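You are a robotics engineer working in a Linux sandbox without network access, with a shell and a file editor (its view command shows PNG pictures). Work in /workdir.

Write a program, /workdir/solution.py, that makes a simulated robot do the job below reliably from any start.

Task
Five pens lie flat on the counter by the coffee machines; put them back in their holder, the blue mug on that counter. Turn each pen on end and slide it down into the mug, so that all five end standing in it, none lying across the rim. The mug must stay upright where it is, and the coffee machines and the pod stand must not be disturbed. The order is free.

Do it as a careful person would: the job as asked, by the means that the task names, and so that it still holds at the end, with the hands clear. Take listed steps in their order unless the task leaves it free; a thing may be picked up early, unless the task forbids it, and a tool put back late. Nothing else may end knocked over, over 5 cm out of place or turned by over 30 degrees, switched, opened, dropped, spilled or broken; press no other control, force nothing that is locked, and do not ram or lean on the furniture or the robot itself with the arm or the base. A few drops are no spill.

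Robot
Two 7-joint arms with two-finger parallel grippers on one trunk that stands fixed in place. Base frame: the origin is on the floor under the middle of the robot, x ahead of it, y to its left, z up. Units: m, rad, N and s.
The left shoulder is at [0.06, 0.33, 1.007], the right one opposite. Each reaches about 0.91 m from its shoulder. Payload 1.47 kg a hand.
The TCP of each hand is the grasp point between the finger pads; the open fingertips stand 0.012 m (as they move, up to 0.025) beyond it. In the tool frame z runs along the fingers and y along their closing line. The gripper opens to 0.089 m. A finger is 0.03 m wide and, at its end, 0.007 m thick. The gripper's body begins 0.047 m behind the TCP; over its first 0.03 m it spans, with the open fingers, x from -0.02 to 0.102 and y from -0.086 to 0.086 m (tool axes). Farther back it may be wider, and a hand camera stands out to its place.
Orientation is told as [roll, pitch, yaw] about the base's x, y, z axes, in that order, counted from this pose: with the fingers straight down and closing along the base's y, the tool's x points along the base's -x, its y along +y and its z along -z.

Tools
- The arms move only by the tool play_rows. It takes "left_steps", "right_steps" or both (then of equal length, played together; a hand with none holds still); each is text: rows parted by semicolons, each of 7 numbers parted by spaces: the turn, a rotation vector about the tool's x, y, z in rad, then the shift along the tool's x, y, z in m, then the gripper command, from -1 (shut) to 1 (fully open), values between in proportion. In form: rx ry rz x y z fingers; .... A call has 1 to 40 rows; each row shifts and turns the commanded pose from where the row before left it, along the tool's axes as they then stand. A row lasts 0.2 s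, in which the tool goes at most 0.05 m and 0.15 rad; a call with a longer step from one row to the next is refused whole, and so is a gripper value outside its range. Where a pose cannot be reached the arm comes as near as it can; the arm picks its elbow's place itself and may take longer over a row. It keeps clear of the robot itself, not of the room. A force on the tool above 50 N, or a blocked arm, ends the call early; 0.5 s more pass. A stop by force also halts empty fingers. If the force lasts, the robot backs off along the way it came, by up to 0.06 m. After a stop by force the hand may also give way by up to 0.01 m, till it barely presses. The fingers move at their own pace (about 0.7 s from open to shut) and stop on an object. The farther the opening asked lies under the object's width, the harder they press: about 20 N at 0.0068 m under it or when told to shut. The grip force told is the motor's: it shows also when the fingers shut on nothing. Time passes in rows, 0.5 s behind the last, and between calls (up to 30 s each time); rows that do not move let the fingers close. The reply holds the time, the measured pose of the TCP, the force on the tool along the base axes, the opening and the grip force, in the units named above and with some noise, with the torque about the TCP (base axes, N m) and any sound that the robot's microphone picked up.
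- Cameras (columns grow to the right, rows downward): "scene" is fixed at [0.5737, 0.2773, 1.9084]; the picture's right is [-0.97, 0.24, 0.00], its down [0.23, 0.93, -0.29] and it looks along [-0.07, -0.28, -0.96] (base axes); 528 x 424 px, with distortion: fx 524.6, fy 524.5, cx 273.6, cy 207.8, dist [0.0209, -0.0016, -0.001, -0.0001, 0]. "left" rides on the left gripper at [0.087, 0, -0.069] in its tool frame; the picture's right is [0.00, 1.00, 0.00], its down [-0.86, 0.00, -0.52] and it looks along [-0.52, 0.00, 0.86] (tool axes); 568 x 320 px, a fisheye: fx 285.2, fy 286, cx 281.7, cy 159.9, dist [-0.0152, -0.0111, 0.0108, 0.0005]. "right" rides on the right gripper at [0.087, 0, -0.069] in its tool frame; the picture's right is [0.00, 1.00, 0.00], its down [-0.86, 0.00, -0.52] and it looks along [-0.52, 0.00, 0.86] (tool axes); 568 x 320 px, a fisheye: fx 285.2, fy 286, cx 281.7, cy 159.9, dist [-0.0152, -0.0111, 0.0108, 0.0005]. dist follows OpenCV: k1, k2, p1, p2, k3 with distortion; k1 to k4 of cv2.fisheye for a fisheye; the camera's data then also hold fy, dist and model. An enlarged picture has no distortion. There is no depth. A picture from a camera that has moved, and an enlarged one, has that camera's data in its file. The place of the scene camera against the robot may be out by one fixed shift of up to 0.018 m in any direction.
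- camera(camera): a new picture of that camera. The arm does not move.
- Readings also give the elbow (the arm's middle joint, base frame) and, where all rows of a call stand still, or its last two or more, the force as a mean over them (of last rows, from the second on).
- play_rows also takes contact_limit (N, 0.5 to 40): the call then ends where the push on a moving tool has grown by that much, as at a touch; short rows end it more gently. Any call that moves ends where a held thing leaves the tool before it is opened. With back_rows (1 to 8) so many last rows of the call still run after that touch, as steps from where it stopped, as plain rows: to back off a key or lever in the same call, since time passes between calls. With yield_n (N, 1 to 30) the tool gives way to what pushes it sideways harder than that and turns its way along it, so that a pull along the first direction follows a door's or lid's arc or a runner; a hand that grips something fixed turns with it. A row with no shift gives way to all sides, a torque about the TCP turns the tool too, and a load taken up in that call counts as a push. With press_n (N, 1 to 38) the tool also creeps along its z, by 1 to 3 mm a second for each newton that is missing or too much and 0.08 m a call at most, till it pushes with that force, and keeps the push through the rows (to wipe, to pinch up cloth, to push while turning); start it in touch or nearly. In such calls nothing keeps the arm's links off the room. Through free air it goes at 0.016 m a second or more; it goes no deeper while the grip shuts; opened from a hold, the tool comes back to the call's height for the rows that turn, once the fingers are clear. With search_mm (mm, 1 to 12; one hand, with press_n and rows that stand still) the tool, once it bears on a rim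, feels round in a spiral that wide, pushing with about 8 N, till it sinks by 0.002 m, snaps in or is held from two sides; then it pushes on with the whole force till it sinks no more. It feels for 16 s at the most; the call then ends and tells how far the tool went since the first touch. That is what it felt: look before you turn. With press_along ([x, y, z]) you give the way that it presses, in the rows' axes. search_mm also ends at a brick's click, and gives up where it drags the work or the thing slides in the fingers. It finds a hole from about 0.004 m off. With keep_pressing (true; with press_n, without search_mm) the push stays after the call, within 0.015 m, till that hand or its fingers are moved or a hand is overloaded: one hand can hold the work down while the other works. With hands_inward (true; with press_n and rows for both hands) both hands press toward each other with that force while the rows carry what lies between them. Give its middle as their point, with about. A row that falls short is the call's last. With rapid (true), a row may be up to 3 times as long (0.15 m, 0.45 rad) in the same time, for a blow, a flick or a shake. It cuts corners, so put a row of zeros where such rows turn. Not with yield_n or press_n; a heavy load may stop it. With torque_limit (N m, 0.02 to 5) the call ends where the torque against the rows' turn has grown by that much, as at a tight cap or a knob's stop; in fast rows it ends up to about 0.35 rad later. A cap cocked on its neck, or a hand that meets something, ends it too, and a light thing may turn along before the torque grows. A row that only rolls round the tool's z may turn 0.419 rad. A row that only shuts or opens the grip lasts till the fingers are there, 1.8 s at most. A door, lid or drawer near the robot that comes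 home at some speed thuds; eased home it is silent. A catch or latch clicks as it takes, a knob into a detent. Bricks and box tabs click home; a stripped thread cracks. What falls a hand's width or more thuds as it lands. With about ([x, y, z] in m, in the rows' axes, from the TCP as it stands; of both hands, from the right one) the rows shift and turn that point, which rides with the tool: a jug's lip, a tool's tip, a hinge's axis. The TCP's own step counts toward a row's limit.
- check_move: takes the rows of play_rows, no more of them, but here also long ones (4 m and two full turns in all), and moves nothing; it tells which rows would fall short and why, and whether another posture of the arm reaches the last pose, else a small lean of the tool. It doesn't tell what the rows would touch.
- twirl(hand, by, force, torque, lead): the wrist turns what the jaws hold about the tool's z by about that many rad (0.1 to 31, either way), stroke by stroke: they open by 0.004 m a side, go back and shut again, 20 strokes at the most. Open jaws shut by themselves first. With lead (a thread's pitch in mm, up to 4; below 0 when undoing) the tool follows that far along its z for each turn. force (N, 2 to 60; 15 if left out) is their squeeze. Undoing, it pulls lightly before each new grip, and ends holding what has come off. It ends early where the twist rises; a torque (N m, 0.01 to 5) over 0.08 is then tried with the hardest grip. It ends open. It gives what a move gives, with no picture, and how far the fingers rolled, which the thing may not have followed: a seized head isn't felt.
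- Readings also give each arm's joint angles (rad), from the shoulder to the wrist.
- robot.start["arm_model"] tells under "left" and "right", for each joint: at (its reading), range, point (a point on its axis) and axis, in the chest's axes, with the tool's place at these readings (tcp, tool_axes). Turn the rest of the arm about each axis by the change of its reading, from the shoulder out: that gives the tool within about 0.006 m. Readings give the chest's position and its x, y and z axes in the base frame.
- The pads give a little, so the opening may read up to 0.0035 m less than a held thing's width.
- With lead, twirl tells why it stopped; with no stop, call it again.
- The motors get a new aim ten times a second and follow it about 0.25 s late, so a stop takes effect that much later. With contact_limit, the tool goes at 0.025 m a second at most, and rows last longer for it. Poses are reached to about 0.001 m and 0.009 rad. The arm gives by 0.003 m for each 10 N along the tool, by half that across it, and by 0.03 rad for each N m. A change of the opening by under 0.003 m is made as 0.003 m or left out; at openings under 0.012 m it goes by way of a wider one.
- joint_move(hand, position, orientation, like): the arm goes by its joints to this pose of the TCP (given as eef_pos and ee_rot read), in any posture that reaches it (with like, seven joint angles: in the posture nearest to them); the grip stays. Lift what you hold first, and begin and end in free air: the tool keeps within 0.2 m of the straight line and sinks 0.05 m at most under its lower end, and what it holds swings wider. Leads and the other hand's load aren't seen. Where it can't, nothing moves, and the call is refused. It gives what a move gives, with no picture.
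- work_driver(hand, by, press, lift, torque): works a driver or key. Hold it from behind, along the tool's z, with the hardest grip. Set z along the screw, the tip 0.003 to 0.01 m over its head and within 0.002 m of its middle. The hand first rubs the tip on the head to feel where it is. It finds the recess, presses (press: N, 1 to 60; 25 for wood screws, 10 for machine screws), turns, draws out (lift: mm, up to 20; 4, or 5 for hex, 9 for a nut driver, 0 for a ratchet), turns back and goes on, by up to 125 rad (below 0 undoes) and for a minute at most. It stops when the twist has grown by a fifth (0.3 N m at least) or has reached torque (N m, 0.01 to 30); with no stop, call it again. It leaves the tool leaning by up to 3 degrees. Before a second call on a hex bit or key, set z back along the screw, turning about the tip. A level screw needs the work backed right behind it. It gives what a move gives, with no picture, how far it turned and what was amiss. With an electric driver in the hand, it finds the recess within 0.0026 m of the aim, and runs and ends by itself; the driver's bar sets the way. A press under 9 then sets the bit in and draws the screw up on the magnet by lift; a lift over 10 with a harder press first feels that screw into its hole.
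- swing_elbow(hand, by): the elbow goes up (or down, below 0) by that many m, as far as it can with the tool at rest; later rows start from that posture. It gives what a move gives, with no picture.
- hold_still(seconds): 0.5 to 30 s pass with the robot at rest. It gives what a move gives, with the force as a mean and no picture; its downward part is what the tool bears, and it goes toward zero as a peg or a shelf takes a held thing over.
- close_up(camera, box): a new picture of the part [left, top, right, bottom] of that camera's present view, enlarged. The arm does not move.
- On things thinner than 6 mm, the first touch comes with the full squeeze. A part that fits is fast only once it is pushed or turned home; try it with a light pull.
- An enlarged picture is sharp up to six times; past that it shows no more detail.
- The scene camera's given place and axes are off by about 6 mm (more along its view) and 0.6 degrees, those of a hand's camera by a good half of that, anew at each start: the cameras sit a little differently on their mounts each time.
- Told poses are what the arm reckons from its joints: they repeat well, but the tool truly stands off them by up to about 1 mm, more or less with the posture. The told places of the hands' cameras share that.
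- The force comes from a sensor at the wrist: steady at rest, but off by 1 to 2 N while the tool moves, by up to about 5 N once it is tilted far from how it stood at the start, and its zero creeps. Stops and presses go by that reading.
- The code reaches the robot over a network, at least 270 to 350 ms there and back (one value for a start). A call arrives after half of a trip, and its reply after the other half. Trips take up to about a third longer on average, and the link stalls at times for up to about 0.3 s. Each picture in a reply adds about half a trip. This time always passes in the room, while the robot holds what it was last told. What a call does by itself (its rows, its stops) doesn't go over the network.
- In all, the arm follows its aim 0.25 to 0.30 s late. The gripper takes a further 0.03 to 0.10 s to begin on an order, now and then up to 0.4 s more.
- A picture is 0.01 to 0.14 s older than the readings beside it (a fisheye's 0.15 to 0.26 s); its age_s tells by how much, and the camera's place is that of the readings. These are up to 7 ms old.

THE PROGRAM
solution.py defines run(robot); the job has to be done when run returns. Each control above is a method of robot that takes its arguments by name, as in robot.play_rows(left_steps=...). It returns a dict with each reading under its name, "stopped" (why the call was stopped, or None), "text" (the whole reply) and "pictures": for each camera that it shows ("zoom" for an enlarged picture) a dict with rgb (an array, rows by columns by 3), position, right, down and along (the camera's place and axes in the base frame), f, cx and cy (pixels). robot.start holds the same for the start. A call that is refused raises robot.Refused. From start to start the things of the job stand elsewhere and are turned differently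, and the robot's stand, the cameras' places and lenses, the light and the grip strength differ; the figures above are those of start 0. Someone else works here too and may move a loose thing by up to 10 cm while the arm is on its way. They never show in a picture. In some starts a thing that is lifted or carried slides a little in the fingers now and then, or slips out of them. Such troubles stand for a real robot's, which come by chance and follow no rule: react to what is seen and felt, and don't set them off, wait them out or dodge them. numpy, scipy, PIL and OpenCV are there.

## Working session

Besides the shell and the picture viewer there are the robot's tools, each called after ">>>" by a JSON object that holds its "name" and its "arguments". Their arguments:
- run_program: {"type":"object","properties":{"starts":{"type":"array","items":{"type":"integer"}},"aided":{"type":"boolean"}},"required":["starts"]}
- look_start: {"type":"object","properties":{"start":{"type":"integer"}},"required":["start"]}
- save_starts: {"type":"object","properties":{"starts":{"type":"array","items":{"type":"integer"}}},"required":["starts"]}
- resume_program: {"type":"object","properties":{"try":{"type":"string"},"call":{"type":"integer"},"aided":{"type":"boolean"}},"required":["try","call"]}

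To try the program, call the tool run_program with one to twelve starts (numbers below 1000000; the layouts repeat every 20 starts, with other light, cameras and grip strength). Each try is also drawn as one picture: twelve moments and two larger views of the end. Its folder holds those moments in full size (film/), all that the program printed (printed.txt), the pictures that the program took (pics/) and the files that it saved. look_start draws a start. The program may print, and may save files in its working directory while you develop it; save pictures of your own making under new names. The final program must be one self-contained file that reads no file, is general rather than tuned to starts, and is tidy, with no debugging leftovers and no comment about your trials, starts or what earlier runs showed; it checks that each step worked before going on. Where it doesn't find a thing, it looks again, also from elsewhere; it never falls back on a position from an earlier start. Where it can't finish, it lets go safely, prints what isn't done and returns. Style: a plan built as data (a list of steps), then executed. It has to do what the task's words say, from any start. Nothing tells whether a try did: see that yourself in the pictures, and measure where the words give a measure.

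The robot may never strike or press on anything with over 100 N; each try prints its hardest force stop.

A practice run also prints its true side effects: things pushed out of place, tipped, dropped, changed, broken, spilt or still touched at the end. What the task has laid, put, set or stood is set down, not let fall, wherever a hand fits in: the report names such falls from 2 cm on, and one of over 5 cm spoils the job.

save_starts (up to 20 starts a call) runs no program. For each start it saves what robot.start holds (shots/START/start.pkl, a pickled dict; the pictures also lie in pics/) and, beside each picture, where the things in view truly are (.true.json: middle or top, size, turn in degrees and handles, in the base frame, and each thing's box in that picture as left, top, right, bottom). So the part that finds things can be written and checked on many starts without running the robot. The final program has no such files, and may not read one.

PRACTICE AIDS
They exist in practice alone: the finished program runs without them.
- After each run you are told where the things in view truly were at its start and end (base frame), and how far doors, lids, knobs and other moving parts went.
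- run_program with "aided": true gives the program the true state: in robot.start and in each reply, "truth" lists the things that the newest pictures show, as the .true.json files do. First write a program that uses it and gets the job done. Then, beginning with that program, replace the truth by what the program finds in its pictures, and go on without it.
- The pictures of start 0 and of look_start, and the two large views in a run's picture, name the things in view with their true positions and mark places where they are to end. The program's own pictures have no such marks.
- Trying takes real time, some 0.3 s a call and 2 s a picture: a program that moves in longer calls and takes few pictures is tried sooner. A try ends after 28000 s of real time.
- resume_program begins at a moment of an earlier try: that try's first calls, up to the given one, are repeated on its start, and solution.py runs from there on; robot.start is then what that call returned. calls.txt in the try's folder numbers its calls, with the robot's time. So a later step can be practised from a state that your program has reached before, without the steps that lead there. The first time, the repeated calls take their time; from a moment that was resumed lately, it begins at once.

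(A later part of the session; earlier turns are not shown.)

View /workdir/m0.png

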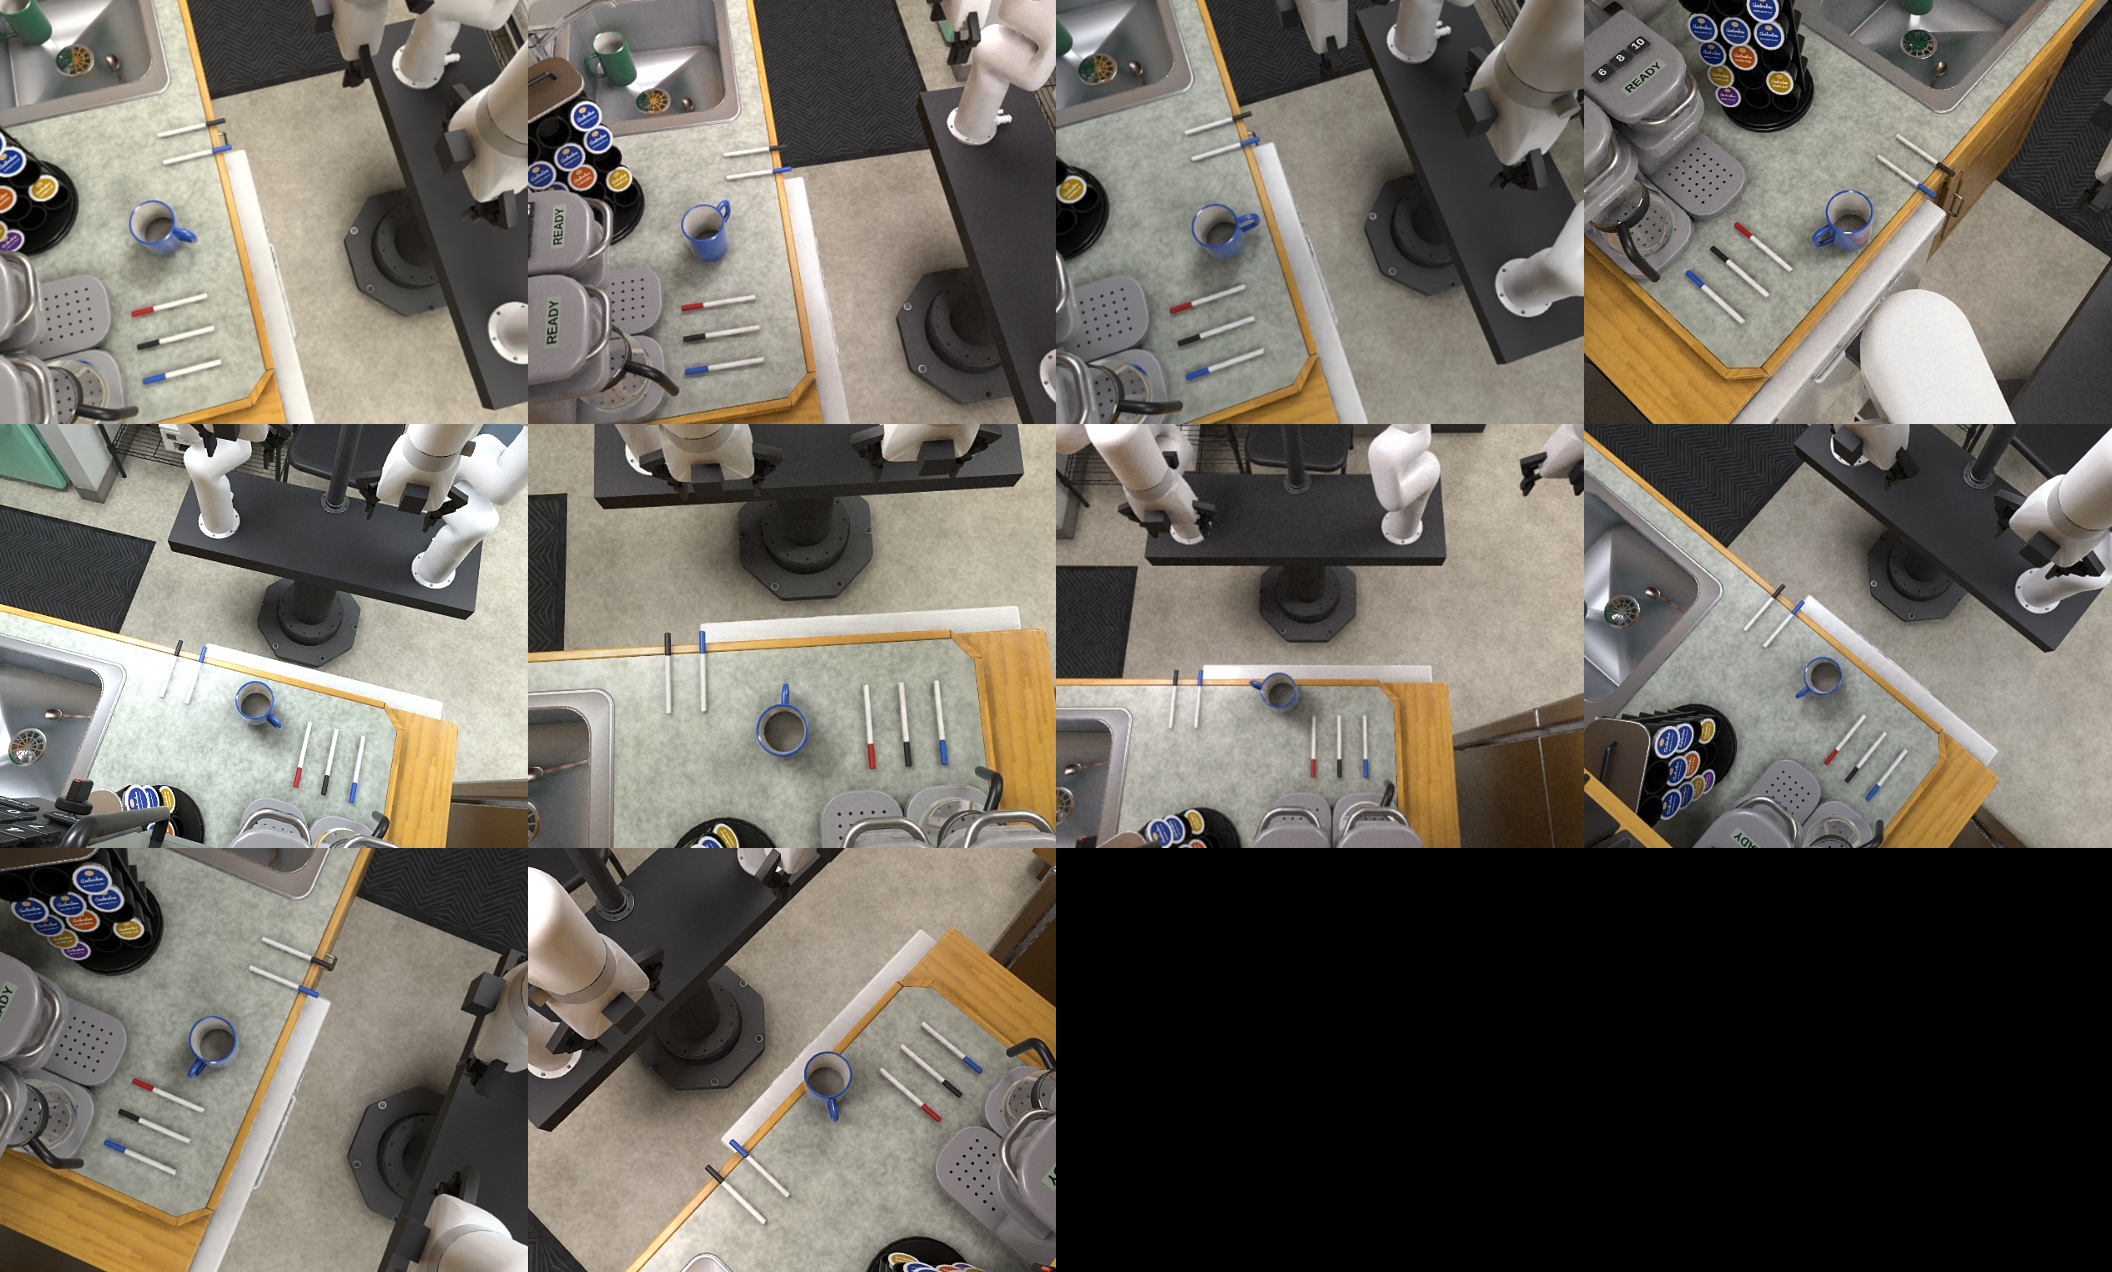

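View /workdir/m1.png

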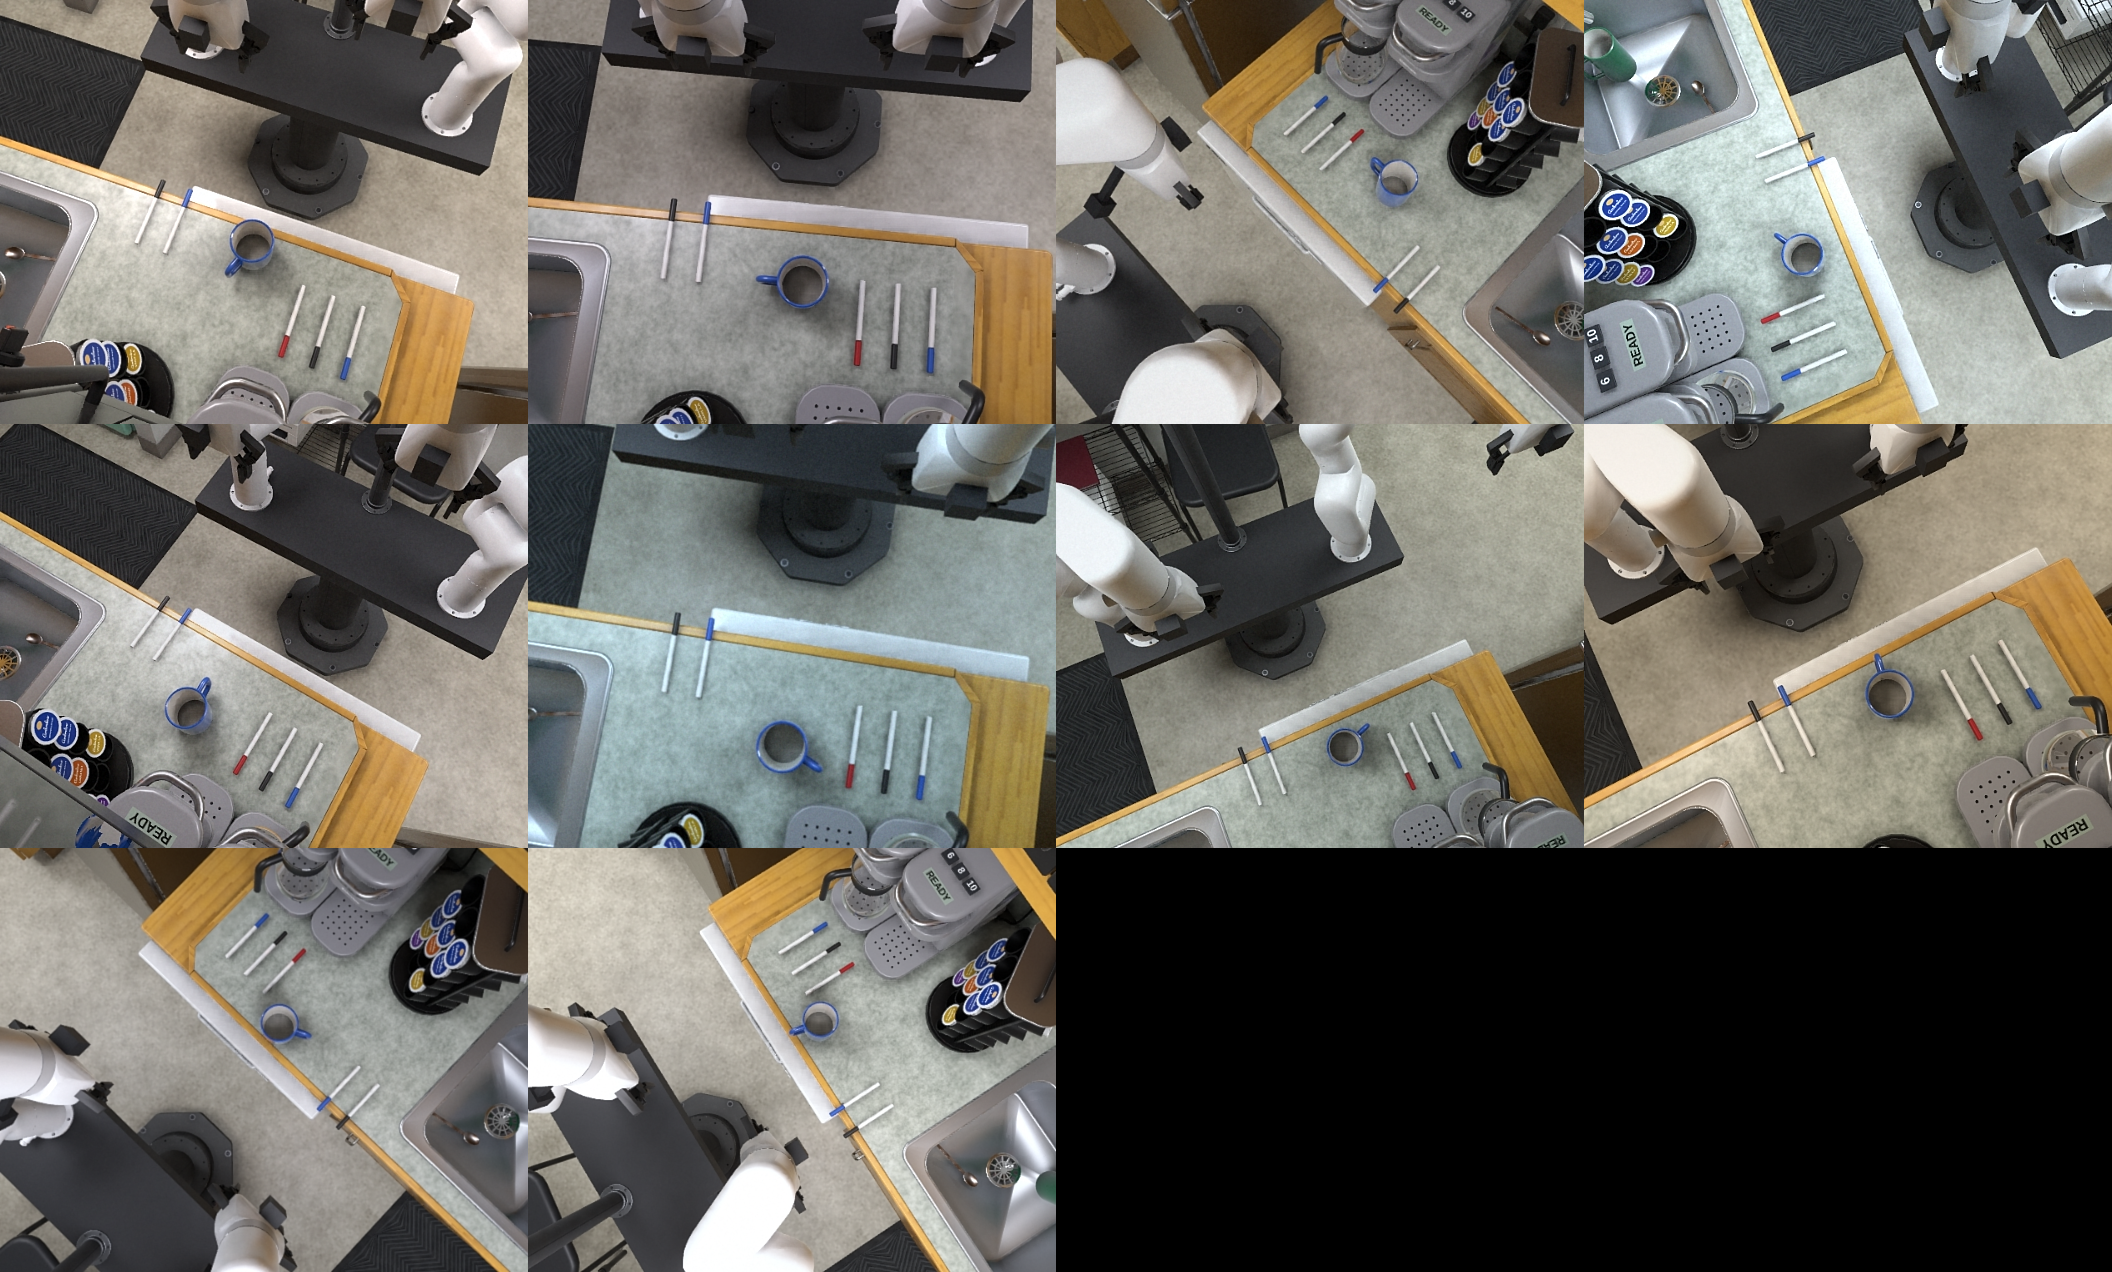

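```bash
cd /workdir; python3 - <<'E'
import pickle,json,cv2,numpy as np
for i in range(20):
    s=pickle.load(open(f'shots/{i}/start.pkl','rb'))
    t=json.load(open(f'/workdir/shots/{i}/pics/000_scene.true.json'))['things']
    m=[o for o in t if 'mug' in o['name']][0]
    p=[o for o in t if 'red' in o['name']][0]
    print(i,'L',s['left_eef_pos'],s['left_ee_rot'],s['left_joint angles'],'R',s['right_eef_pos'],s['right_ee_rot'],s['right_joint angles'])
    print('     mug',m['centre'],m['yaw'],'red',p['centre'], 'cam',s['pictures']['scene']['position'],s['pictures']['scene']['f'],s['pictures']['scene']['rgb'].shape,s['pictures']['left']['f'],s['pictures']['left']['rgb'].shape,s['pictures']['left']['model'], s['chest position'])
ims=[cv2.imread(f'/workdir/shots/{i}/pics/000_left.png') for i in range(0,12)]
cv2.imwrite(f'/workdir/m0.png',np.vstack([np.hstack(ims[r*3:r*3+3]) for r in range(4)]))
E
```

```text
0 L [0.3, 0.1105, 1.2864] [0.0, 0.003, 0.0] [0.695, -0.232, 0.033, 1.314, 0.01, 2.061, -2.41] R [0.3689, -0.1309, 1.2191] [0.0, 0.0, -0.002] [0.984, -0.26, -0.318, 1.557, -0.084, 1.831, -2.485]
     mug [0.707, -0.005, 0.958] 150.0 red [0.735, 0.12, 0.915] cam [0.5737 0.2773 1.9084] 524.6 (424, 528, 3) 285.2 (320, 568, 3) fisheye [0.0002, -0.0002, 1.007]
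1 L [0.3427, 0.6139, 1.2207] [0.0, 0.0, 0.0] [-0.654, -0.133, -0.117, 1.442, -0.016, 1.831, 2.368] R [0.299, -0.115, 1.2889] [0.002, -0.002, 0.0] [0.686, -0.243, 0.033, 1.316, 0.009, 2.065, -2.421]
     mug [0.73, -0.019, 0.958] -131.0 red [0.735, 0.12, 0.915] cam [0.627  0.5358 1.9605] 579.2 (424, 528, 3) 285.2 (320, 568, 3) fisheye [-0.0002, 0.0001, 1.007]
2 L [0.2624, 0.1835, 1.3127] [0.0, 0.0, -0.002] [0.913, -0.393, -0.155, 1.339, -0.072, 2.19, -2.414] R [0.3821, -0.0858, 1.1962] [0.0, 0.0, -0.002] [0.625, -0.159, 0.021, 1.546, 0.003, 1.752, -2.494]
     mug [0.608, 0.07, 0.958] -178.0 red [0.685, 0.17, 0.915] cam [0.5355 0.3782 1.8876] 521.1 (424, 528, 3) 285.2 (320, 568, 3) fisheye [-0.0001, 0.0002, 1.007]
3 L [0.3386, 0.198, 1.226] [0.0, 0.002, 0.003] [1.236, -0.506, -0.475, 1.674, -0.236, 1.916, -2.407] R [0.2931, -0.1293, 1.2968] [0.0, 0.0, 0.0] [0.723, -0.262, -0.007, 1.302, -0.002, 2.101, -2.428]
     mug [0.589, 0.014, 0.958] 72.0 red [0.685, 0.12, 0.915] cam [0.3148 0.2621 1.8716] 555.5 (424, 528, 3) 285.2 (320, 568, 3) fisheye [0.0001, -0.0001, 1.0068]
4 L [0.297, 0.1202, 1.2675] [0.0, 0.0, 0.0] [0.731, -0.311, -0.005, 1.454, -0.002, 1.997, -2.416] R [0.2763, -0.1616, 1.3131] [0.002, 0.0, 0.0] [0.887, -0.319, -0.138, 1.281, -0.051, 2.173, -2.416]
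     mug [0.623, -0.038, 0.958] 61.0 red [0.685, 0.07, 0.915] cam [0.769  0.0261 1.9008] 435.5 (424, 528, 3) 285.2 (320, 568, 3) fisheye [-0.0, -0.0001, 1.0068]
5 L [0.373, 0.1186, 1.2268] [0.0, -0.002, 0.0] [0.85, -0.204, -0.206, 1.489, -0.044, 1.85, -2.506] R [0.369, -0.1317, 1.1961] [0.0, 0.0, 0.0] [1.079, -0.311, -0.382, 1.663, -0.117, 1.766, -2.452]
     mug [0.667, -0.071, 0.958] 174.0 red [0.685, 0.07, 0.915] cam [ 0.7092 -0.0411  1.9114] 579.2 (424, 528, 3) 285.2 (320, 568, 3) fisheye [-0.0003, 0.0, 1.0068]
6 L [0.2793, 0.5251, 1.2652] [0.0, 0.002, 0.0] [-0.731, -0.382, 0.003, 1.522, 0.0, 2.004, 2.414] R [0.3482, -0.1803, 1.229] [0.0, -0.002, -0.002] [1.234, -0.44, -0.482, 1.625, -0.211, 1.902, -2.419]
     mug [0.614, -0.024, 0.958] -108.0 red [0.735, 0.07, 0.915] cam [0.7924 0.118  2.0155] 454.1 (424, 528, 3) 285.2 (320, 568, 3) fisheye [0.0, 0.0, 1.0069]
7 L [0.2643, 0.1799, 1.3054] [0.0, 0.0, -0.005] [0.99, -0.41, -0.192, 1.377, -0.091, 2.166, -2.384] R [0.3075, -0.0922, 1.296] [0.002, -0.002, 0.0] [0.691, -0.15, 0.059, 1.199, 0.01, 2.089, -2.386]
     mug [0.625, 0.042, 0.958] -13.0 red [0.685, 0.17, 0.915] cam [0.5917 0.1125 1.9485] 446.0 (424, 528, 3) 285.2 (320, 568, 3) fisheye [0.0, -0.0, 1.007]
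8 L [0.2886, 0.1389, 1.3012] [0.0, 0.001, -0.001] [0.817, -0.281, -0.08, 1.3, -0.024, 2.119, -2.417] R [0.3031, -0.1023, 1.2922] [0.0, -0.001, 0.003] [0.668, -0.194, 0.065, 1.257, 0.014, 2.079, -2.407]
     mug [0.642, 0.021, 0.958] 78.0 red [0.685, 0.12, 0.915] cam [0.4849 0.0908 1.9371] 559.2 (424, 528, 3) 285.2 (320, 568, 3) fisheye [-0.0, 0.0001, 1.0069]
9 L [0.3691, 0.1326, 1.2253] [0.0, 0.0, 0.002] [1.063, -0.262, -0.379, 1.532, -0.099, 1.852, -2.473] R [0.3459, -0.1832, 1.2253] [0.0, 0.0, 0.0] [1.232, -0.457, -0.478, 1.648, -0.216, 1.899, -2.416]
     mug [0.577, -0.031, 0.958] -36.0 red [0.685, 0.07, 0.915] cam [ 0.662  -0.1974  1.9071] 549.8 (424, 528, 3) 285.2 (320, 568, 3) fisheye [0.0001, -0.0, 1.007]
10 L [0.2957, 0.1224, 1.2754] [0.002, 0.002, 0.001] [0.761, -0.297, -0.026, 1.414, -0.009, 2.028, -2.409] R [0.3719, -0.1251, 1.2245] [0.0, -0.004, -0.002] [0.946, -0.232, -0.286, 1.518, -0.068, 1.841, -2.492]
     mug [0.6, -0.002, 0.958] -21.0 red [0.685, 0.12, 0.915] cam [0.7687 0.0891 1.8985] 502.6 (424, 528, 3) 285.2 (320, 568, 3) fisheye [0.0001, 0.0001, 1.0072]
11 L [0.3627, 0.1472, 1.2299] [0.0, 0.0, -0.002] [1.009, -0.295, -0.344, 1.548, -0.103, 1.871, -2.492] R [0.3706, -0.1263, 1.1968] [0.002, 0.0, 0.0] [1.005, -0.286, -0.326, 1.649, -0.093, 1.761, -2.468]
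     mug [0.634, 0.0, 0.958] -90.0 red [0.685, 0.12, 0.915] cam [0.7125 0.0233 1.9133] 579.2 (424, 528, 3) 285.2 (320, 568, 3) fisheye [0.0002, -0.0, 1.007]
12 L [0.367, 0.137, 1.2221] [0.0, 0.0, 0.0] [1.018, -0.278, -0.344, 1.559, -0.096, 1.845, -2.484] R [0.2786, -0.159, 1.3156] [-0.001, 0.0, -0.002] [1.04, -0.305, -0.232, 1.251, -0.087, 2.187, -2.372]
     mug [0.697, -0.062, 0.958] 89.0 red [0.685, 0.07, 0.915] cam [ 0.3714 -0.1906  1.9149] 456.7 (424, 528, 3) 285.2 (320, 568, 3) fisheye [0.0, -0.0, 1.007]
13 L [0.2922, 0.1316, 1.2937] [0.0, 0.0, 0.0] [0.747, -0.278, -0.028, 1.328, -0.009, 2.091, -2.426] R [0.3048, -0.0987, 1.2975] [0.0, 0.0, 0.0] [0.665, -0.162, 0.073, 1.204, 0.014, 2.1, -2.398]
     mug [0.631, 0.019, 0.958] -58.0 red [0.685, 0.12, 0.915] cam [0.561  0.1702 1.9243] 467.4 (424, 528, 3) 285.2 (320, 568, 3) fisheye [-0.0001, 0.0001, 1.0068]
14 L [0.2915, 0.1328, 1.3138] [-0.002, -0.002, 0.0] [0.62, -0.222, 0.061, 1.197, 0.017, 2.162, -2.454] R [0.3439, -0.1869, 1.2455] [0.0, 0.0, 0.002] [1.234, -0.428, -0.482, 1.56, -0.208, 1.957, -2.431]
     mug [0.682, -0.065, 0.958] -177.0 red [0.685, 0.07, 0.915] cam [0.7638 0.1708 1.8742] 456.5 (424, 528, 3) 285.2 (320, 568, 3) fisheye [-0.0, 0.0001, 1.0069]
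15 L [0.3609, 0.1519, 1.2619] [-0.002, 0.0, -0.002] [0.988, -0.237, -0.342, 1.391, -0.084, 1.97, -2.522] R [0.3091, -0.0845, 1.2611] [0.0, 0.0, 0.0] [0.737, -0.22, 0.031, 1.395, 0.007, 1.965, -2.37]
     mug [0.706, 0.018, 0.958] 66.0 red [0.685, 0.12, 0.915] cam [0.6303 0.0165 1.9277] 576.3 (424, 528, 3) 285.2 (320, 568, 3) fisheye [0.0001, -0.0, 1.007]
16 L [0.2483, 0.555, 1.283] [-0.002, 0.002, 0.0] [-0.951, -0.34, 0.049, 1.421, 0.017, 2.063, 2.246] R [0.2994, -0.1126, 1.2815] [-0.002, 0.002, -0.002] [0.689, -0.25, 0.035, 1.347, 0.009, 2.046, -2.414]
     mug [0.597, 0.077, 0.958] 109.0 red [0.685, 0.17, 0.915] cam [0.591  0.0348 2.0172] 442.3 (424, 528, 3) 285.2 (320, 568, 3) fisheye [0.0, -0.0, 1.007]
17 L [0.3551, 0.1634, 1.1959] [0.0, 0.0, -0.002] [1.08, -0.415, -0.389, 1.74, -0.157, 1.785, -2.456] R [0.3733, -0.1171, 1.1961] [0.0, 0.0, 0.0] [0.948, -0.255, -0.278, 1.628, -0.07, 1.758, -2.475]
     mug [0.596, 0.01, 0.958] 169.0 red [0.685, 0.12, 0.915] cam [ 0.6559 -0.0559  1.9214] 550.7 (424, 528, 3) 285.2 (320, 568, 3) fisheye [-0.0, -0.0, 1.0069]
18 L [0.3449, 0.1855, 1.2598] [0.0, 0.0, -0.002] [1.379, -0.417, -0.567, 1.478, -0.243, 2.011, -2.395] R [0.3556, -0.1634, 1.1964] [0.002, 0.0, 0.0] [1.136, -0.422, -0.426, 1.737, -0.173, 1.791, -2.436]
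     mug [0.637, 0.02, 0.958] -67.0 red [0.735, 0.12, 0.915] cam [ 0.5308 -0.0296  1.9383] 438.5 (424, 528, 3) 285.2 (320, 568, 3) fisheye [0.0, 0.0001, 1.0069]
19 L [0.282, 0.1524, 1.3038] [0.0, 0.0, -0.002] [0.871, -0.314, -0.122, 1.318, -0.045, 2.138, -2.412] R [0.3802, -0.0951, 1.1963] [0.0, 0.0, -0.001] [0.681, -0.183, -0.04, 1.571, -0.007, 1.752, -2.499]
     mug [0.582, 0.091, 0.958] 168.0 red [0.685, 0.17, 0.915] cam [ 0.4723 -0.0227  1.9465] 429.3 (424, 528, 3) 285.2 (320, 568, 3) fisheye [-0.0, -0.0, 1.0069]
```

View /workdir/m0.png

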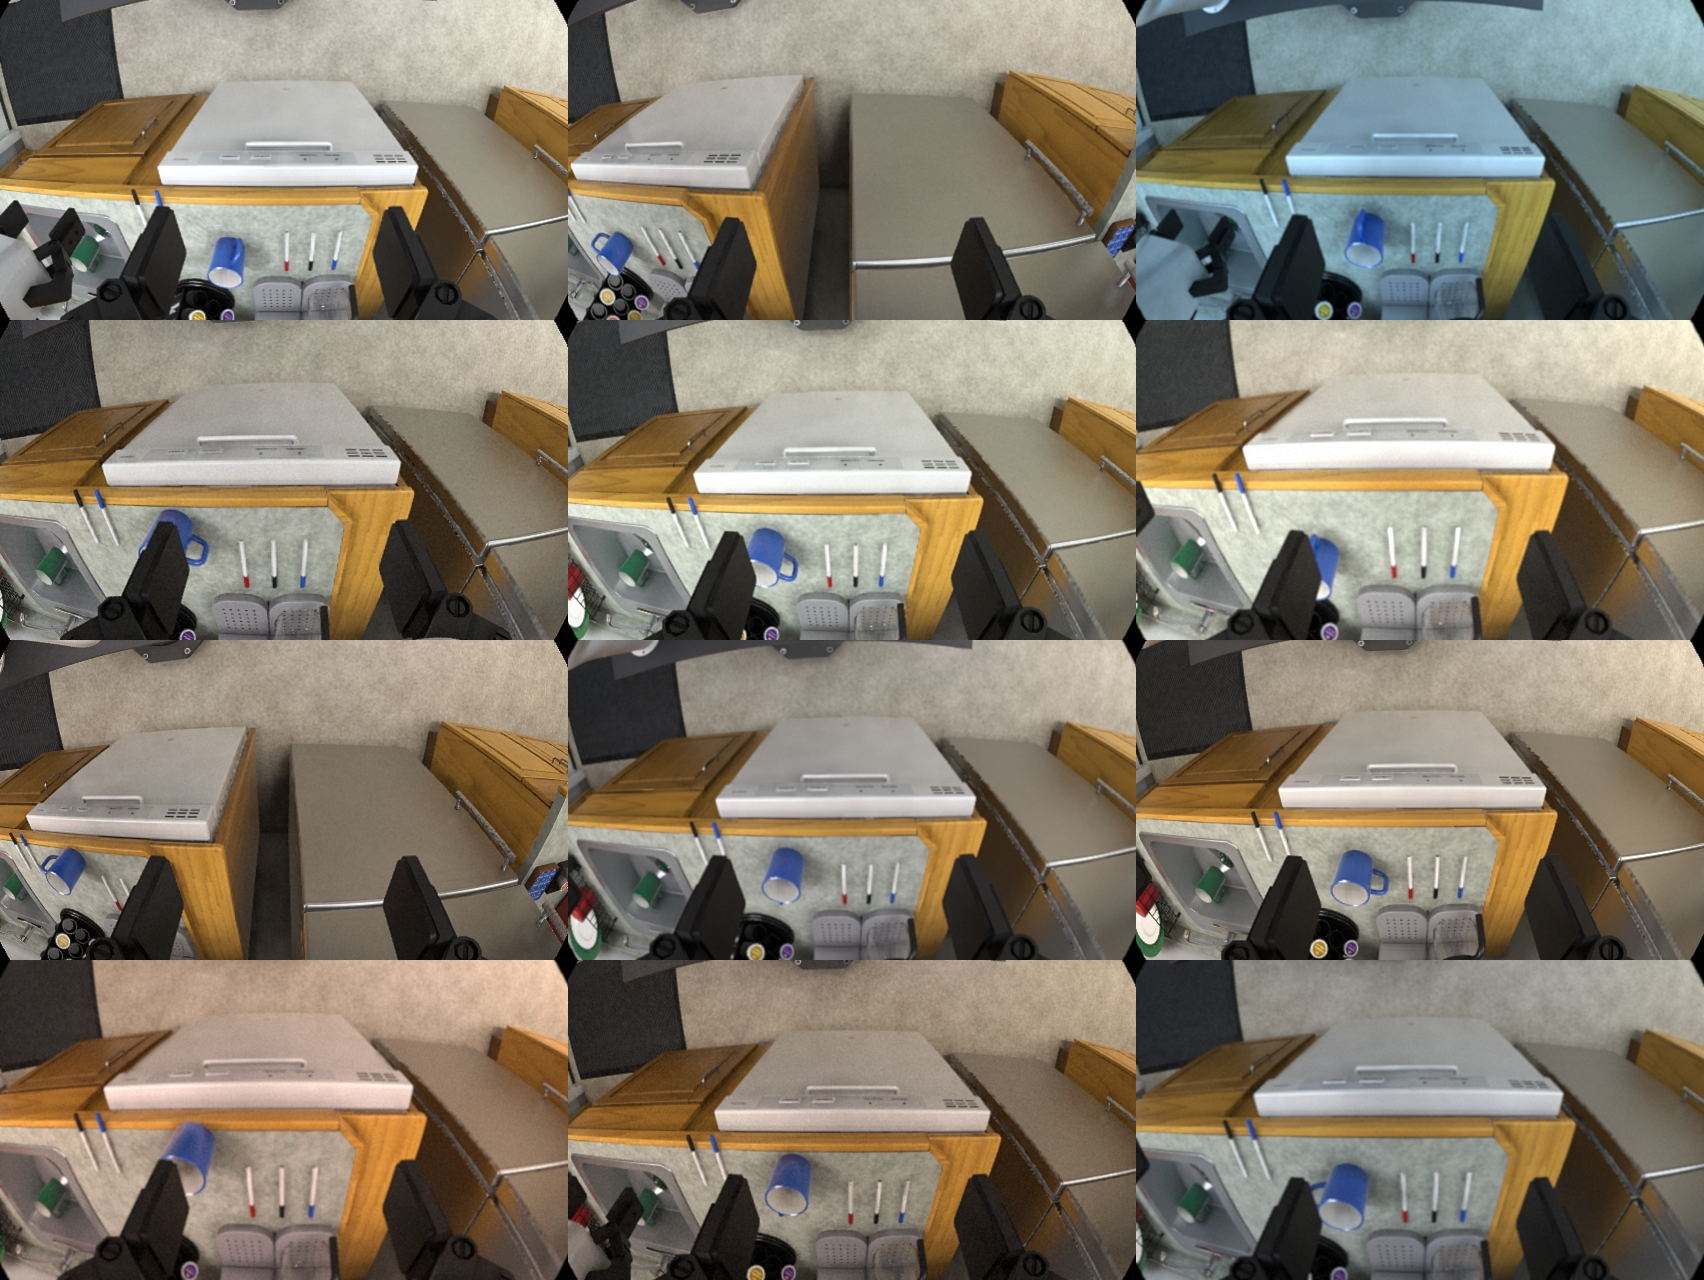

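>>> {"name": "look_start", "arguments": {"start": 3}}

```text
clock: 0.0
left_eef_pos: [0.3386, 0.198, 1.226]
left_ee_rot: [0.0, 0.002, 0.003]
left_force: [0.0, 0.0, 0.0]
left_torque: [0.0, 0.0, 0.0]
left_gripper_width: 0.0888
left_finger_force: 0.0
left_joint angles: [1.236, -0.506, -0.475, 1.674, -0.236, 1.916, -2.407]
left_elbow: [0.0491, 0.433, 1.286]
right_eef_pos: [0.2931, -0.1293, 1.2968]
right_ee_rot: [0.0, 0.0, 0.0]
right_force: [0.0, 0.0, 0.0]
right_torque: [0.0, 0.0, 0.0]
right_gripper_width: 0.0888
right_finger_force: 0.1
right_joint angles: [0.723, -0.262, -0.007, 1.302, -0.002, 2.101, -2.428]
right_elbow: [0.0419, -0.347, 1.3039]
chest position: [0.0001, -0.0001, 1.0068]
chest axes: [[1.0, 0.0, 0.0], [0.0, 1.0, 0.0], [0.0, 0.0, 1.0]]
pictures: runs/002_start3/pics/000_scene.png, runs/002_start3/pics/000_right.png, runs/002_start3/pics/000_left.png
```

```bash
mkdir -p /workdir/dev && cd /workdir && cat > dev/base.py <<'E'
import numpy as np, cv2, pickle, json, time
from scipy.spatial.transform import Rotation as Rot
R0=np.diag([-1.,1.,-1.])
def pose_of(rep,hand):
    return np.array(rep[hand+'_eef_pos'],float), Rot.from_euler('xyz',rep[hand+'_ee_rot']).as_matrix()@R0
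def rpy_of(R): return Rot.from_matrix(R@R0).as_euler('xyz')
def tool_frame(yaw,tilt,cam_up):
    """fingers point along heading yaw, leaning tilt from straight down"""
    h=np.array([np.cos(yaw),np.sin(yaw),0.]); up=np.array([0,0,1.])
    z=np.sin(tilt)*h-np.cos(tilt)*up
    x=(np.cos(tilt)*h+np.sin(tilt)*up)*(1 if cam_up else -1)
    return np.column_stack([x,np.cross(z,x),z])
def rows_to(p0,Ra,p1,Rb,g,step=0.04,turn=0.13):
    rv=Rot.from_matrix(Ra.T@Rb).as_rotvec()
    n=int(max(1,np.ceil(np.linalg.norm(p1-p0)/step),np.ceil(np.linalg.norm(rv)/turn)))
    out=[];R=Ra
    for i in range(n):
        out.append(list(rv/n)+list(R.T@(p1-p0)/n)+[g]); R=R@Rot.from_rotvec(rv/n).as_matrix()
    return out
def txt(rows): return '; '.join(' '.join('%.5f'%v for v in r) for r in rows)
class Bot:
    def __init__(s,robot): s.r=robot; s.last=robot.start; s.g={'left':1,'right':1}; s.n=0
    def pose(s,h): return pose_of(s.last,h)
    def go(s,h,p,R,g=None,step=0.04,turn=0.13,**kw):
        if g is not None: s.g[h]=g
        rows=rows_to(*s.pose(h),np.array(p,float),R,s.g[h],step,turn)
        for i in range(0,len(rows),40):
            s.last=s.r.play_rows(**{h+'_steps':txt(rows[i:i+40])},**kw)
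            if s.last['stopped']: break
        q,Q=s.pose(h)
        print(h,'go',np.round(p,3),'err',np.round(q-p,4),'%.3f'%Rot.from_matrix(Q.T@R).magnitude(),'stop',s.last['stopped'],'j',s.last[h+'_joint angles'],'F',s.last[h+'_force'],'w',s.last[h+'_gripper_width'],'t',s.last['clock'],list(s.last.get('pictures',{})))
        return s.last
    def grip(s,h,g):
        s.g[h]=g
        s.last=s.r.play_rows(**{h+'_steps':txt([[0]*6+[g]])})
        print(h,'grip',g,s.last[h+'_gripper_width'],s.last[h+'_finger_force'],s.last[h+'_force'],s.last['stopped'])
    def jm(s,h,p,R,like=None):
        kw={} if like is None else {'like':list(map(float,like))}
        s.last=s.r.joint_move(hand=h,position=list(map(float,p)),orientation=list(map(float,rpy_of(R))),**kw)
        print(h,'jm',s.last[h+'_eef_pos'],s.last[h+'_joint angles'],s.last['stopped'],s.last['clock'])
    def cam(s,c,tag=''):
        r=s.r.camera(camera=c); s.n+=1
        pickle.dump(r,open('cam%02d_%s_%s.pkl'%(s.n,c,tag),'wb')); return r
E
cat > dev/e1.py <<'E'
def run(robot):
    b=Bot(robot); D=np.radians
    print(robot.start.get('truth'))
    b.go('right',[0.35,-0.35,1.25],tool_frame(D(20),D(55),False))
    print(b.last['text'])
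    print(b.cam('right')['text'])
    b.go('left',[0.42,0.3,1.2],tool_frame(D(0),D(55),False))
    r=b.cam('left'); print(r.get('truth'))
    b.go('left',[0.45,0.45,1.1],tool_frame(D(-40),D(55),False))
    r=b.cam('left'); print(r.get('truth'))
    b.grip('left',-1)
    r=b.cam('left')
    print(robot.check_move(left_steps='0 0 3.1 0 0 0 1; 0 0 0 0 0 0.6 1')['text'])
    b.jm('left',[0.5,0.2,1.1],tool_frame(0,D(45),True))
    r=b.cam('left'); r=b.cam('scene')
    r=robot.close_up(camera='scene',box=[150,150,300,300]); print(r['text'], {k:(v if k!='rgb' else v.shape) for k,v in r['pictures']['zoom'].items()})
    r=robot.close_up(camera='left',box=[200,100,360,260]); print(r['text'], {k:(v if k!='rgb' else v.shape) for k,v in r['pictures']['zoom'].items()})
E
cat dev/base.py dev/e1.py > solution.py
```

```text
(no output)
```

>>> {"name": "run_program", "arguments": {"starts": [0], "aided": true}}

```text
start 0: the program ran to its end; ended at 20 s after 14 calls; force stops 0; side effects: none; picture: runs/003_start0/film.png
truly, at the start (base frame, m): blue pen middle [0.735, 0.24, 0.915], turned 90.0 degrees; blue mug middle [0.707, -0.005, 0.958], turned 150.0 degrees; black pen middle [0.735, 0.18, 0.915], turned 90.0 degrees; red pen middle [0.735, 0.12, 0.915], turned 90.0 degrees; blue pen middle [0.625, -0.158, 0.915], turned -90.0 degrees; black pen middle [0.625, -0.218, 0.915], turned -90.0 degrees; dishwasher start key middle [0.524, -0.006, 0.826], slid to -0.0 (shut 0.0, open 0.002)
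truly, at the end (base frame, m): blue pen middle [0.735, 0.24, 0.915], turned 90.0 degrees; blue mug middle [0.707, -0.005, 0.958], turned 150.0 degrees; black pen middle [0.735, 0.18, 0.915], turned 90.0 degrees; red pen middle [0.735, 0.12, 0.915], turned 90.0 degrees; blue pen middle [0.625, -0.158, 0.915], turned -90.0 degrees; black pen middle [0.625, -0.218, 0.915], turned -90.0 degrees; dishwasher cancel key middle [0.524, 0.064, 0.826], slid to -0.0 (shut 0.0, open 0.002); dishwasher start key middle [0.524, -0.006, 0.826], slid to -0.0 (shut 0.0, open 0.002); glass carafe middle [0.888, 0.249, 1.008], turned 155.0 degrees
truly, parts that move: dishwasher start key slides from 0 (shut) to 2 (open) mm: -0 at the start, -0 to -0 on the way, -0 at the end; dishwasher cancel key slides from 0 (shut) to 2 (open) mm: -0 at the start, -0 to -0 on the way, -0 at the end
35, 0.18, 0.915], 'size': [0.011, 0.011, 0.14], 'yaw': 90.0, 'tilt': 90, 'foot_top_z': [0.908, 0.922]}, {'name': 'red pen', 'centre': [0.735, 0.12, 0.915], 'size': [0.011, 0.011, 0.14], 'yaw': 90.0, 'tilt': 90, 'foot_top_z': [0.908, 0.922]}, {'name': 'blue pen', 'centre': [0.625, -0.158, 0.915], 'size': [0.011, 0.011, 0.14], 'yaw': -90.0, 'tilt': 90, 'foot_top_z': [0.908, 0.922]}, {'name': 'black pen', 'centre': [0.625, -0.218, 0.915], 'size': [0.011, 0.011, 0.14], 'yaw': -90.0, 'tilt': 90, 'foot_top_z': [0.908, 0.922]}]
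left go [0.45 0.45 1.1 ] err [-0.0058 -0.0337  0.0221] 0.152 stop None j [1.389, -2.025, -0.7, 2.442, -1.271, 1.501, -3.061] F [0.2, 0.1, -1.8] w 0.0887 t 8.1 []
[{'name': 'blue pen', 'centre': [0.735, 0.24, 0.915], 'size': [0.011, 0.011, 0.14], 'yaw': 90.0, 'tilt': 90, 'foot_top_z': [0.908, 0.922]}, {'name': 'blue mug', 'centre': [0.707, -0.005, 0.958], 'size': [0.117, 0.078, 0.095], 'yaw': 150.0, 'tilt': 0, 'foot_top_z': [0.91, 1.005], 'handles': [[0.662, 0.02, 0.964]]}, {'name': 'black pen', 'centre': [0.735, 0.18, 0.915], 'size': [0.011, 0.011, 0.14], 'yaw': 90.0, 'tilt': 90, 'foot_top_z': [0.908, 0.922]}, {'name': 'red pen', 'centre': [0.735, 0.12, 0.915], 'size': [0.011, 0.011, 0.14], 'yaw': 90.0, 'tilt': 90, 'foot_top_z': [0.908, 0.922]}, {'name': 'blue pen', 'centre': [0.625, -0.158, 0.915], 'size': [0.011, 0.011, 0.14], 'yaw': -90.0, 'tilt': 90, 'foot_top_z': [0.908, 0.922]}, {'name': 'black pen', 'centre': [0.625, -0.218, 0.915], 'size': [0.011, 0.011, 0.14], 'yaw': -90.0, 'tilt': 90, 'foot_top_z': [0.908, 0.922]}]
left grip -1 0.0 14.3 [0.3, 0.1, -2.3] None
left hand would fall short: row 1, 2 (row 1: joint 2, 7 at its end (1 is at the shoulder); short by 0.001 m and 3.089 rad; another posture of the arm reaches the last pose)
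left jm [0.5002, 0.1999, 1.1] [0.283, -0.553, 0.054, 2.492, -0.457, 0.492, 0.667] None 16.9
2.83 times; it has an f, cx and cy of its own {'position': array([0.5737, 0.2773, 1.9084]), 'right': array([-0.9705,  0.2411,  0.    ]), 'down': array([ 0.2308,  0.9292, -0.2885]), 'along': array([-0.0696, -0.28  , -0.9575]), 'f': 1486.3, 'cx': 401.3, 'cy': 163.7, 'age_s': 0.028, 'rgb': (425, 528, 3)}
3.29 times; it has an f, cx and cy of its own {'position': array([0.5124, 0.1994, 1.21  ]), 'right': array([-1.e-03, -1.e+00,  6.e-04]), 'down': array([-9.710e-01,  9.000e-04, -2.392e-01]), 'along': array([ 2.392e-01, -9.000e-04, -9.710e-01]), 'f': 939.6, 'cx': 290.3, 'cy': 209.3, 'age_s': 0.208, 'rgb': (568, 568, 3)}
```

```bash
cd /workdir/runs/003_start0; ls -R . | head -60; cut -c1-400 printed.txt | grep -v "^\[{"; cat calls.txt | cut -c1-150; python3 - <<'E'
import cv2,glob,numpy as np
fs=sorted(glob.glob('pics/*left.png')+glob.glob('pics/*right.png'));print(fs)
ims=[cv2.imread(f) for f in fs][-6:]
cv2.imwrite('/workdir/m0.png',np.vstack([np.hstack(ims[r*2:r*2+2]) for r in range(3)]))
E
```

```text
.:
calls.txt
cam01_right_.pkl
cam02_left_.pkl
cam03_left_.pkl
cam04_left_.pkl
cam05_left_.pkl
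cam06_scene_.pkl
film
film.png
pics
printed.txt
solution.py

./film:
00_0s.png
01_0s.png
02_5s.png
03_5s.png
04_11s.png
05_11s.png
06_17s.png
07_17s.png
08_18s.png
09_18s.png
10_20s.png
11_20s.png

./pics:
000_left.json
000_left.png
000_right.json
000_right.png
000_scene.json
000_scene.png
002_right.json
002_right.png
005_left.json
005_left.png
007_left.json
007_left.png
010_left.json
010_left.png
014_left.json
014_left.png
015_scene.json
015_scene.png
016_zoom.json
016_zoom.png
017_zoom.json
017_zoom.png
right go [ 0.35 -0.35  1.25] err [ 0.0011  0.0009 -0.0004] 0.006 stop None j [0.965, -1.477, -0.38, 2.403, -0.724, 1.227, -2.871] F [0.4, -0.2, 0.7] w 0.0887 t 2.3 []
clock: 2.3
left_eef_pos: [0.3, 0.1108, 1.2867]
left_ee_rot: [0.0, 0.002, 0.0]
left_force: [0.0, 0.0, 0.1]
left_torque: [0.01, -0.01, -0.01]
left_gripper_width: 0.0887
left_finger_force: 0.1
left_joint angles: [0.695, -0.234, 0.033, 1.314, 0.01, 2.061, -2.41]
left_elbow: [0.046, 0.339, 1.3041]
right_eef_pos: [0.3511, -0.3491, 1.2496]
right_ee_rot: [0.002, -0.963, 0.352]
right_force: [0.4, -0.2, 0.7]
right_torque: [-0.01, 0.12, 0.05]
right_gripper_width: 0.0887
right_finger_force: 0.1
right_joint angles: [0.965, -1.477, -0.38, 2.403, -0.724, 1.227, -2.871]
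right_elbow: [-0.0881, -0.577, 1.0829]
right joints allow a turn about the tool's z of: [6.283, -0.349]
chest position: [0.0003, -0.0001, 1.007]
chest axes: [[1.0, 0.0, -0.0001], [0.0, 1.0, 0.0], [0.0001, 0.0, 1.0]]
taken
left go [0.42 0.3  1.2 ] err [-0.0001  0.0004 -0.0013] 0.005 stop None j [0.525, -1.072, -0.237, 2.566, -0.679, 0.775, -2.557] F [1.1, -1.0, -2.2] w 0.0887 t 5.4 []
left go [0.45 0.45 1.1 ] err [-0.0058 -0.0337  0.0221] 0.152 stop None j [1.389, -2.025, -0.7, 2.442, -1.271, 1.501, -3.061] F [0.2, 0.1, -1.8] w 0.0887 t 8.1 []
left grip -1 0.0 14.3 [0.3, 0.1, -2.3] None
left hand would fall short: row 1, 2 (row 1: joint 2, 7 at its end (1 is at the shoulder); short by 0.001 m and 3.089 rad; another posture of the arm reaches the last pose)
left jm [0.5002, 0.1999, 1.1] [0.283, -0.553, 0.054, 2.492, -0.457, 0.492, 0.667] None 16.9
2.83 times; it has an f, cx and cy of its own {'position': array([0.5737, 0.2773, 1.9084]), 'right': array([-0.9705,  0.2411,  0.    ]), 'down': array([ 0.2308,  0.9292, -0.2885]), 'along': array([-0.0696, -0.28  , -0.9575]), 'f': 1486.3, 'cx': 401.3, 'cy': 163.7, 'age_s': 0.028, 'rgb': (425, 528, 3)}
3.29 times; it has an f, cx and cy of its own {'position': array([0.5124, 0.1994, 1.21  ]), 'right': array([-1.e-03, -1.e+00,  6.e-04]), 'down': array([-9.710e-01,  9.000e-04, -2.392e-01]), 'along': array([ 2.392e-01, -9.000e-04, -9.710e-01]), 'f': 939.6, 'cx': 290.3, 'cy': 209.3, 'age_s': 0.208, 'rgb': (568, 568, 3)}
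1 2.3 s play_rows
2 2.8 s camera
3 5.4 s play_rows
4 5.8 s camera
5 8.1 s play_rows
6 8.6 s camera
7 10.7 s play_rows
8 11.1 s camera
9 11.6 s check_move
10 16.9 s joint_move
11 17.3 s camera
12 17.9 s camera
13 18.5 s close_up
14 19.1 s close_up
['pics/000_left.png', 'pics/000_right.png', 'pics/002_right.png', 'pics/005_left.png', 'pics/007_left.png', 'pics/010_left.png', 'pics/014_left.png']
```

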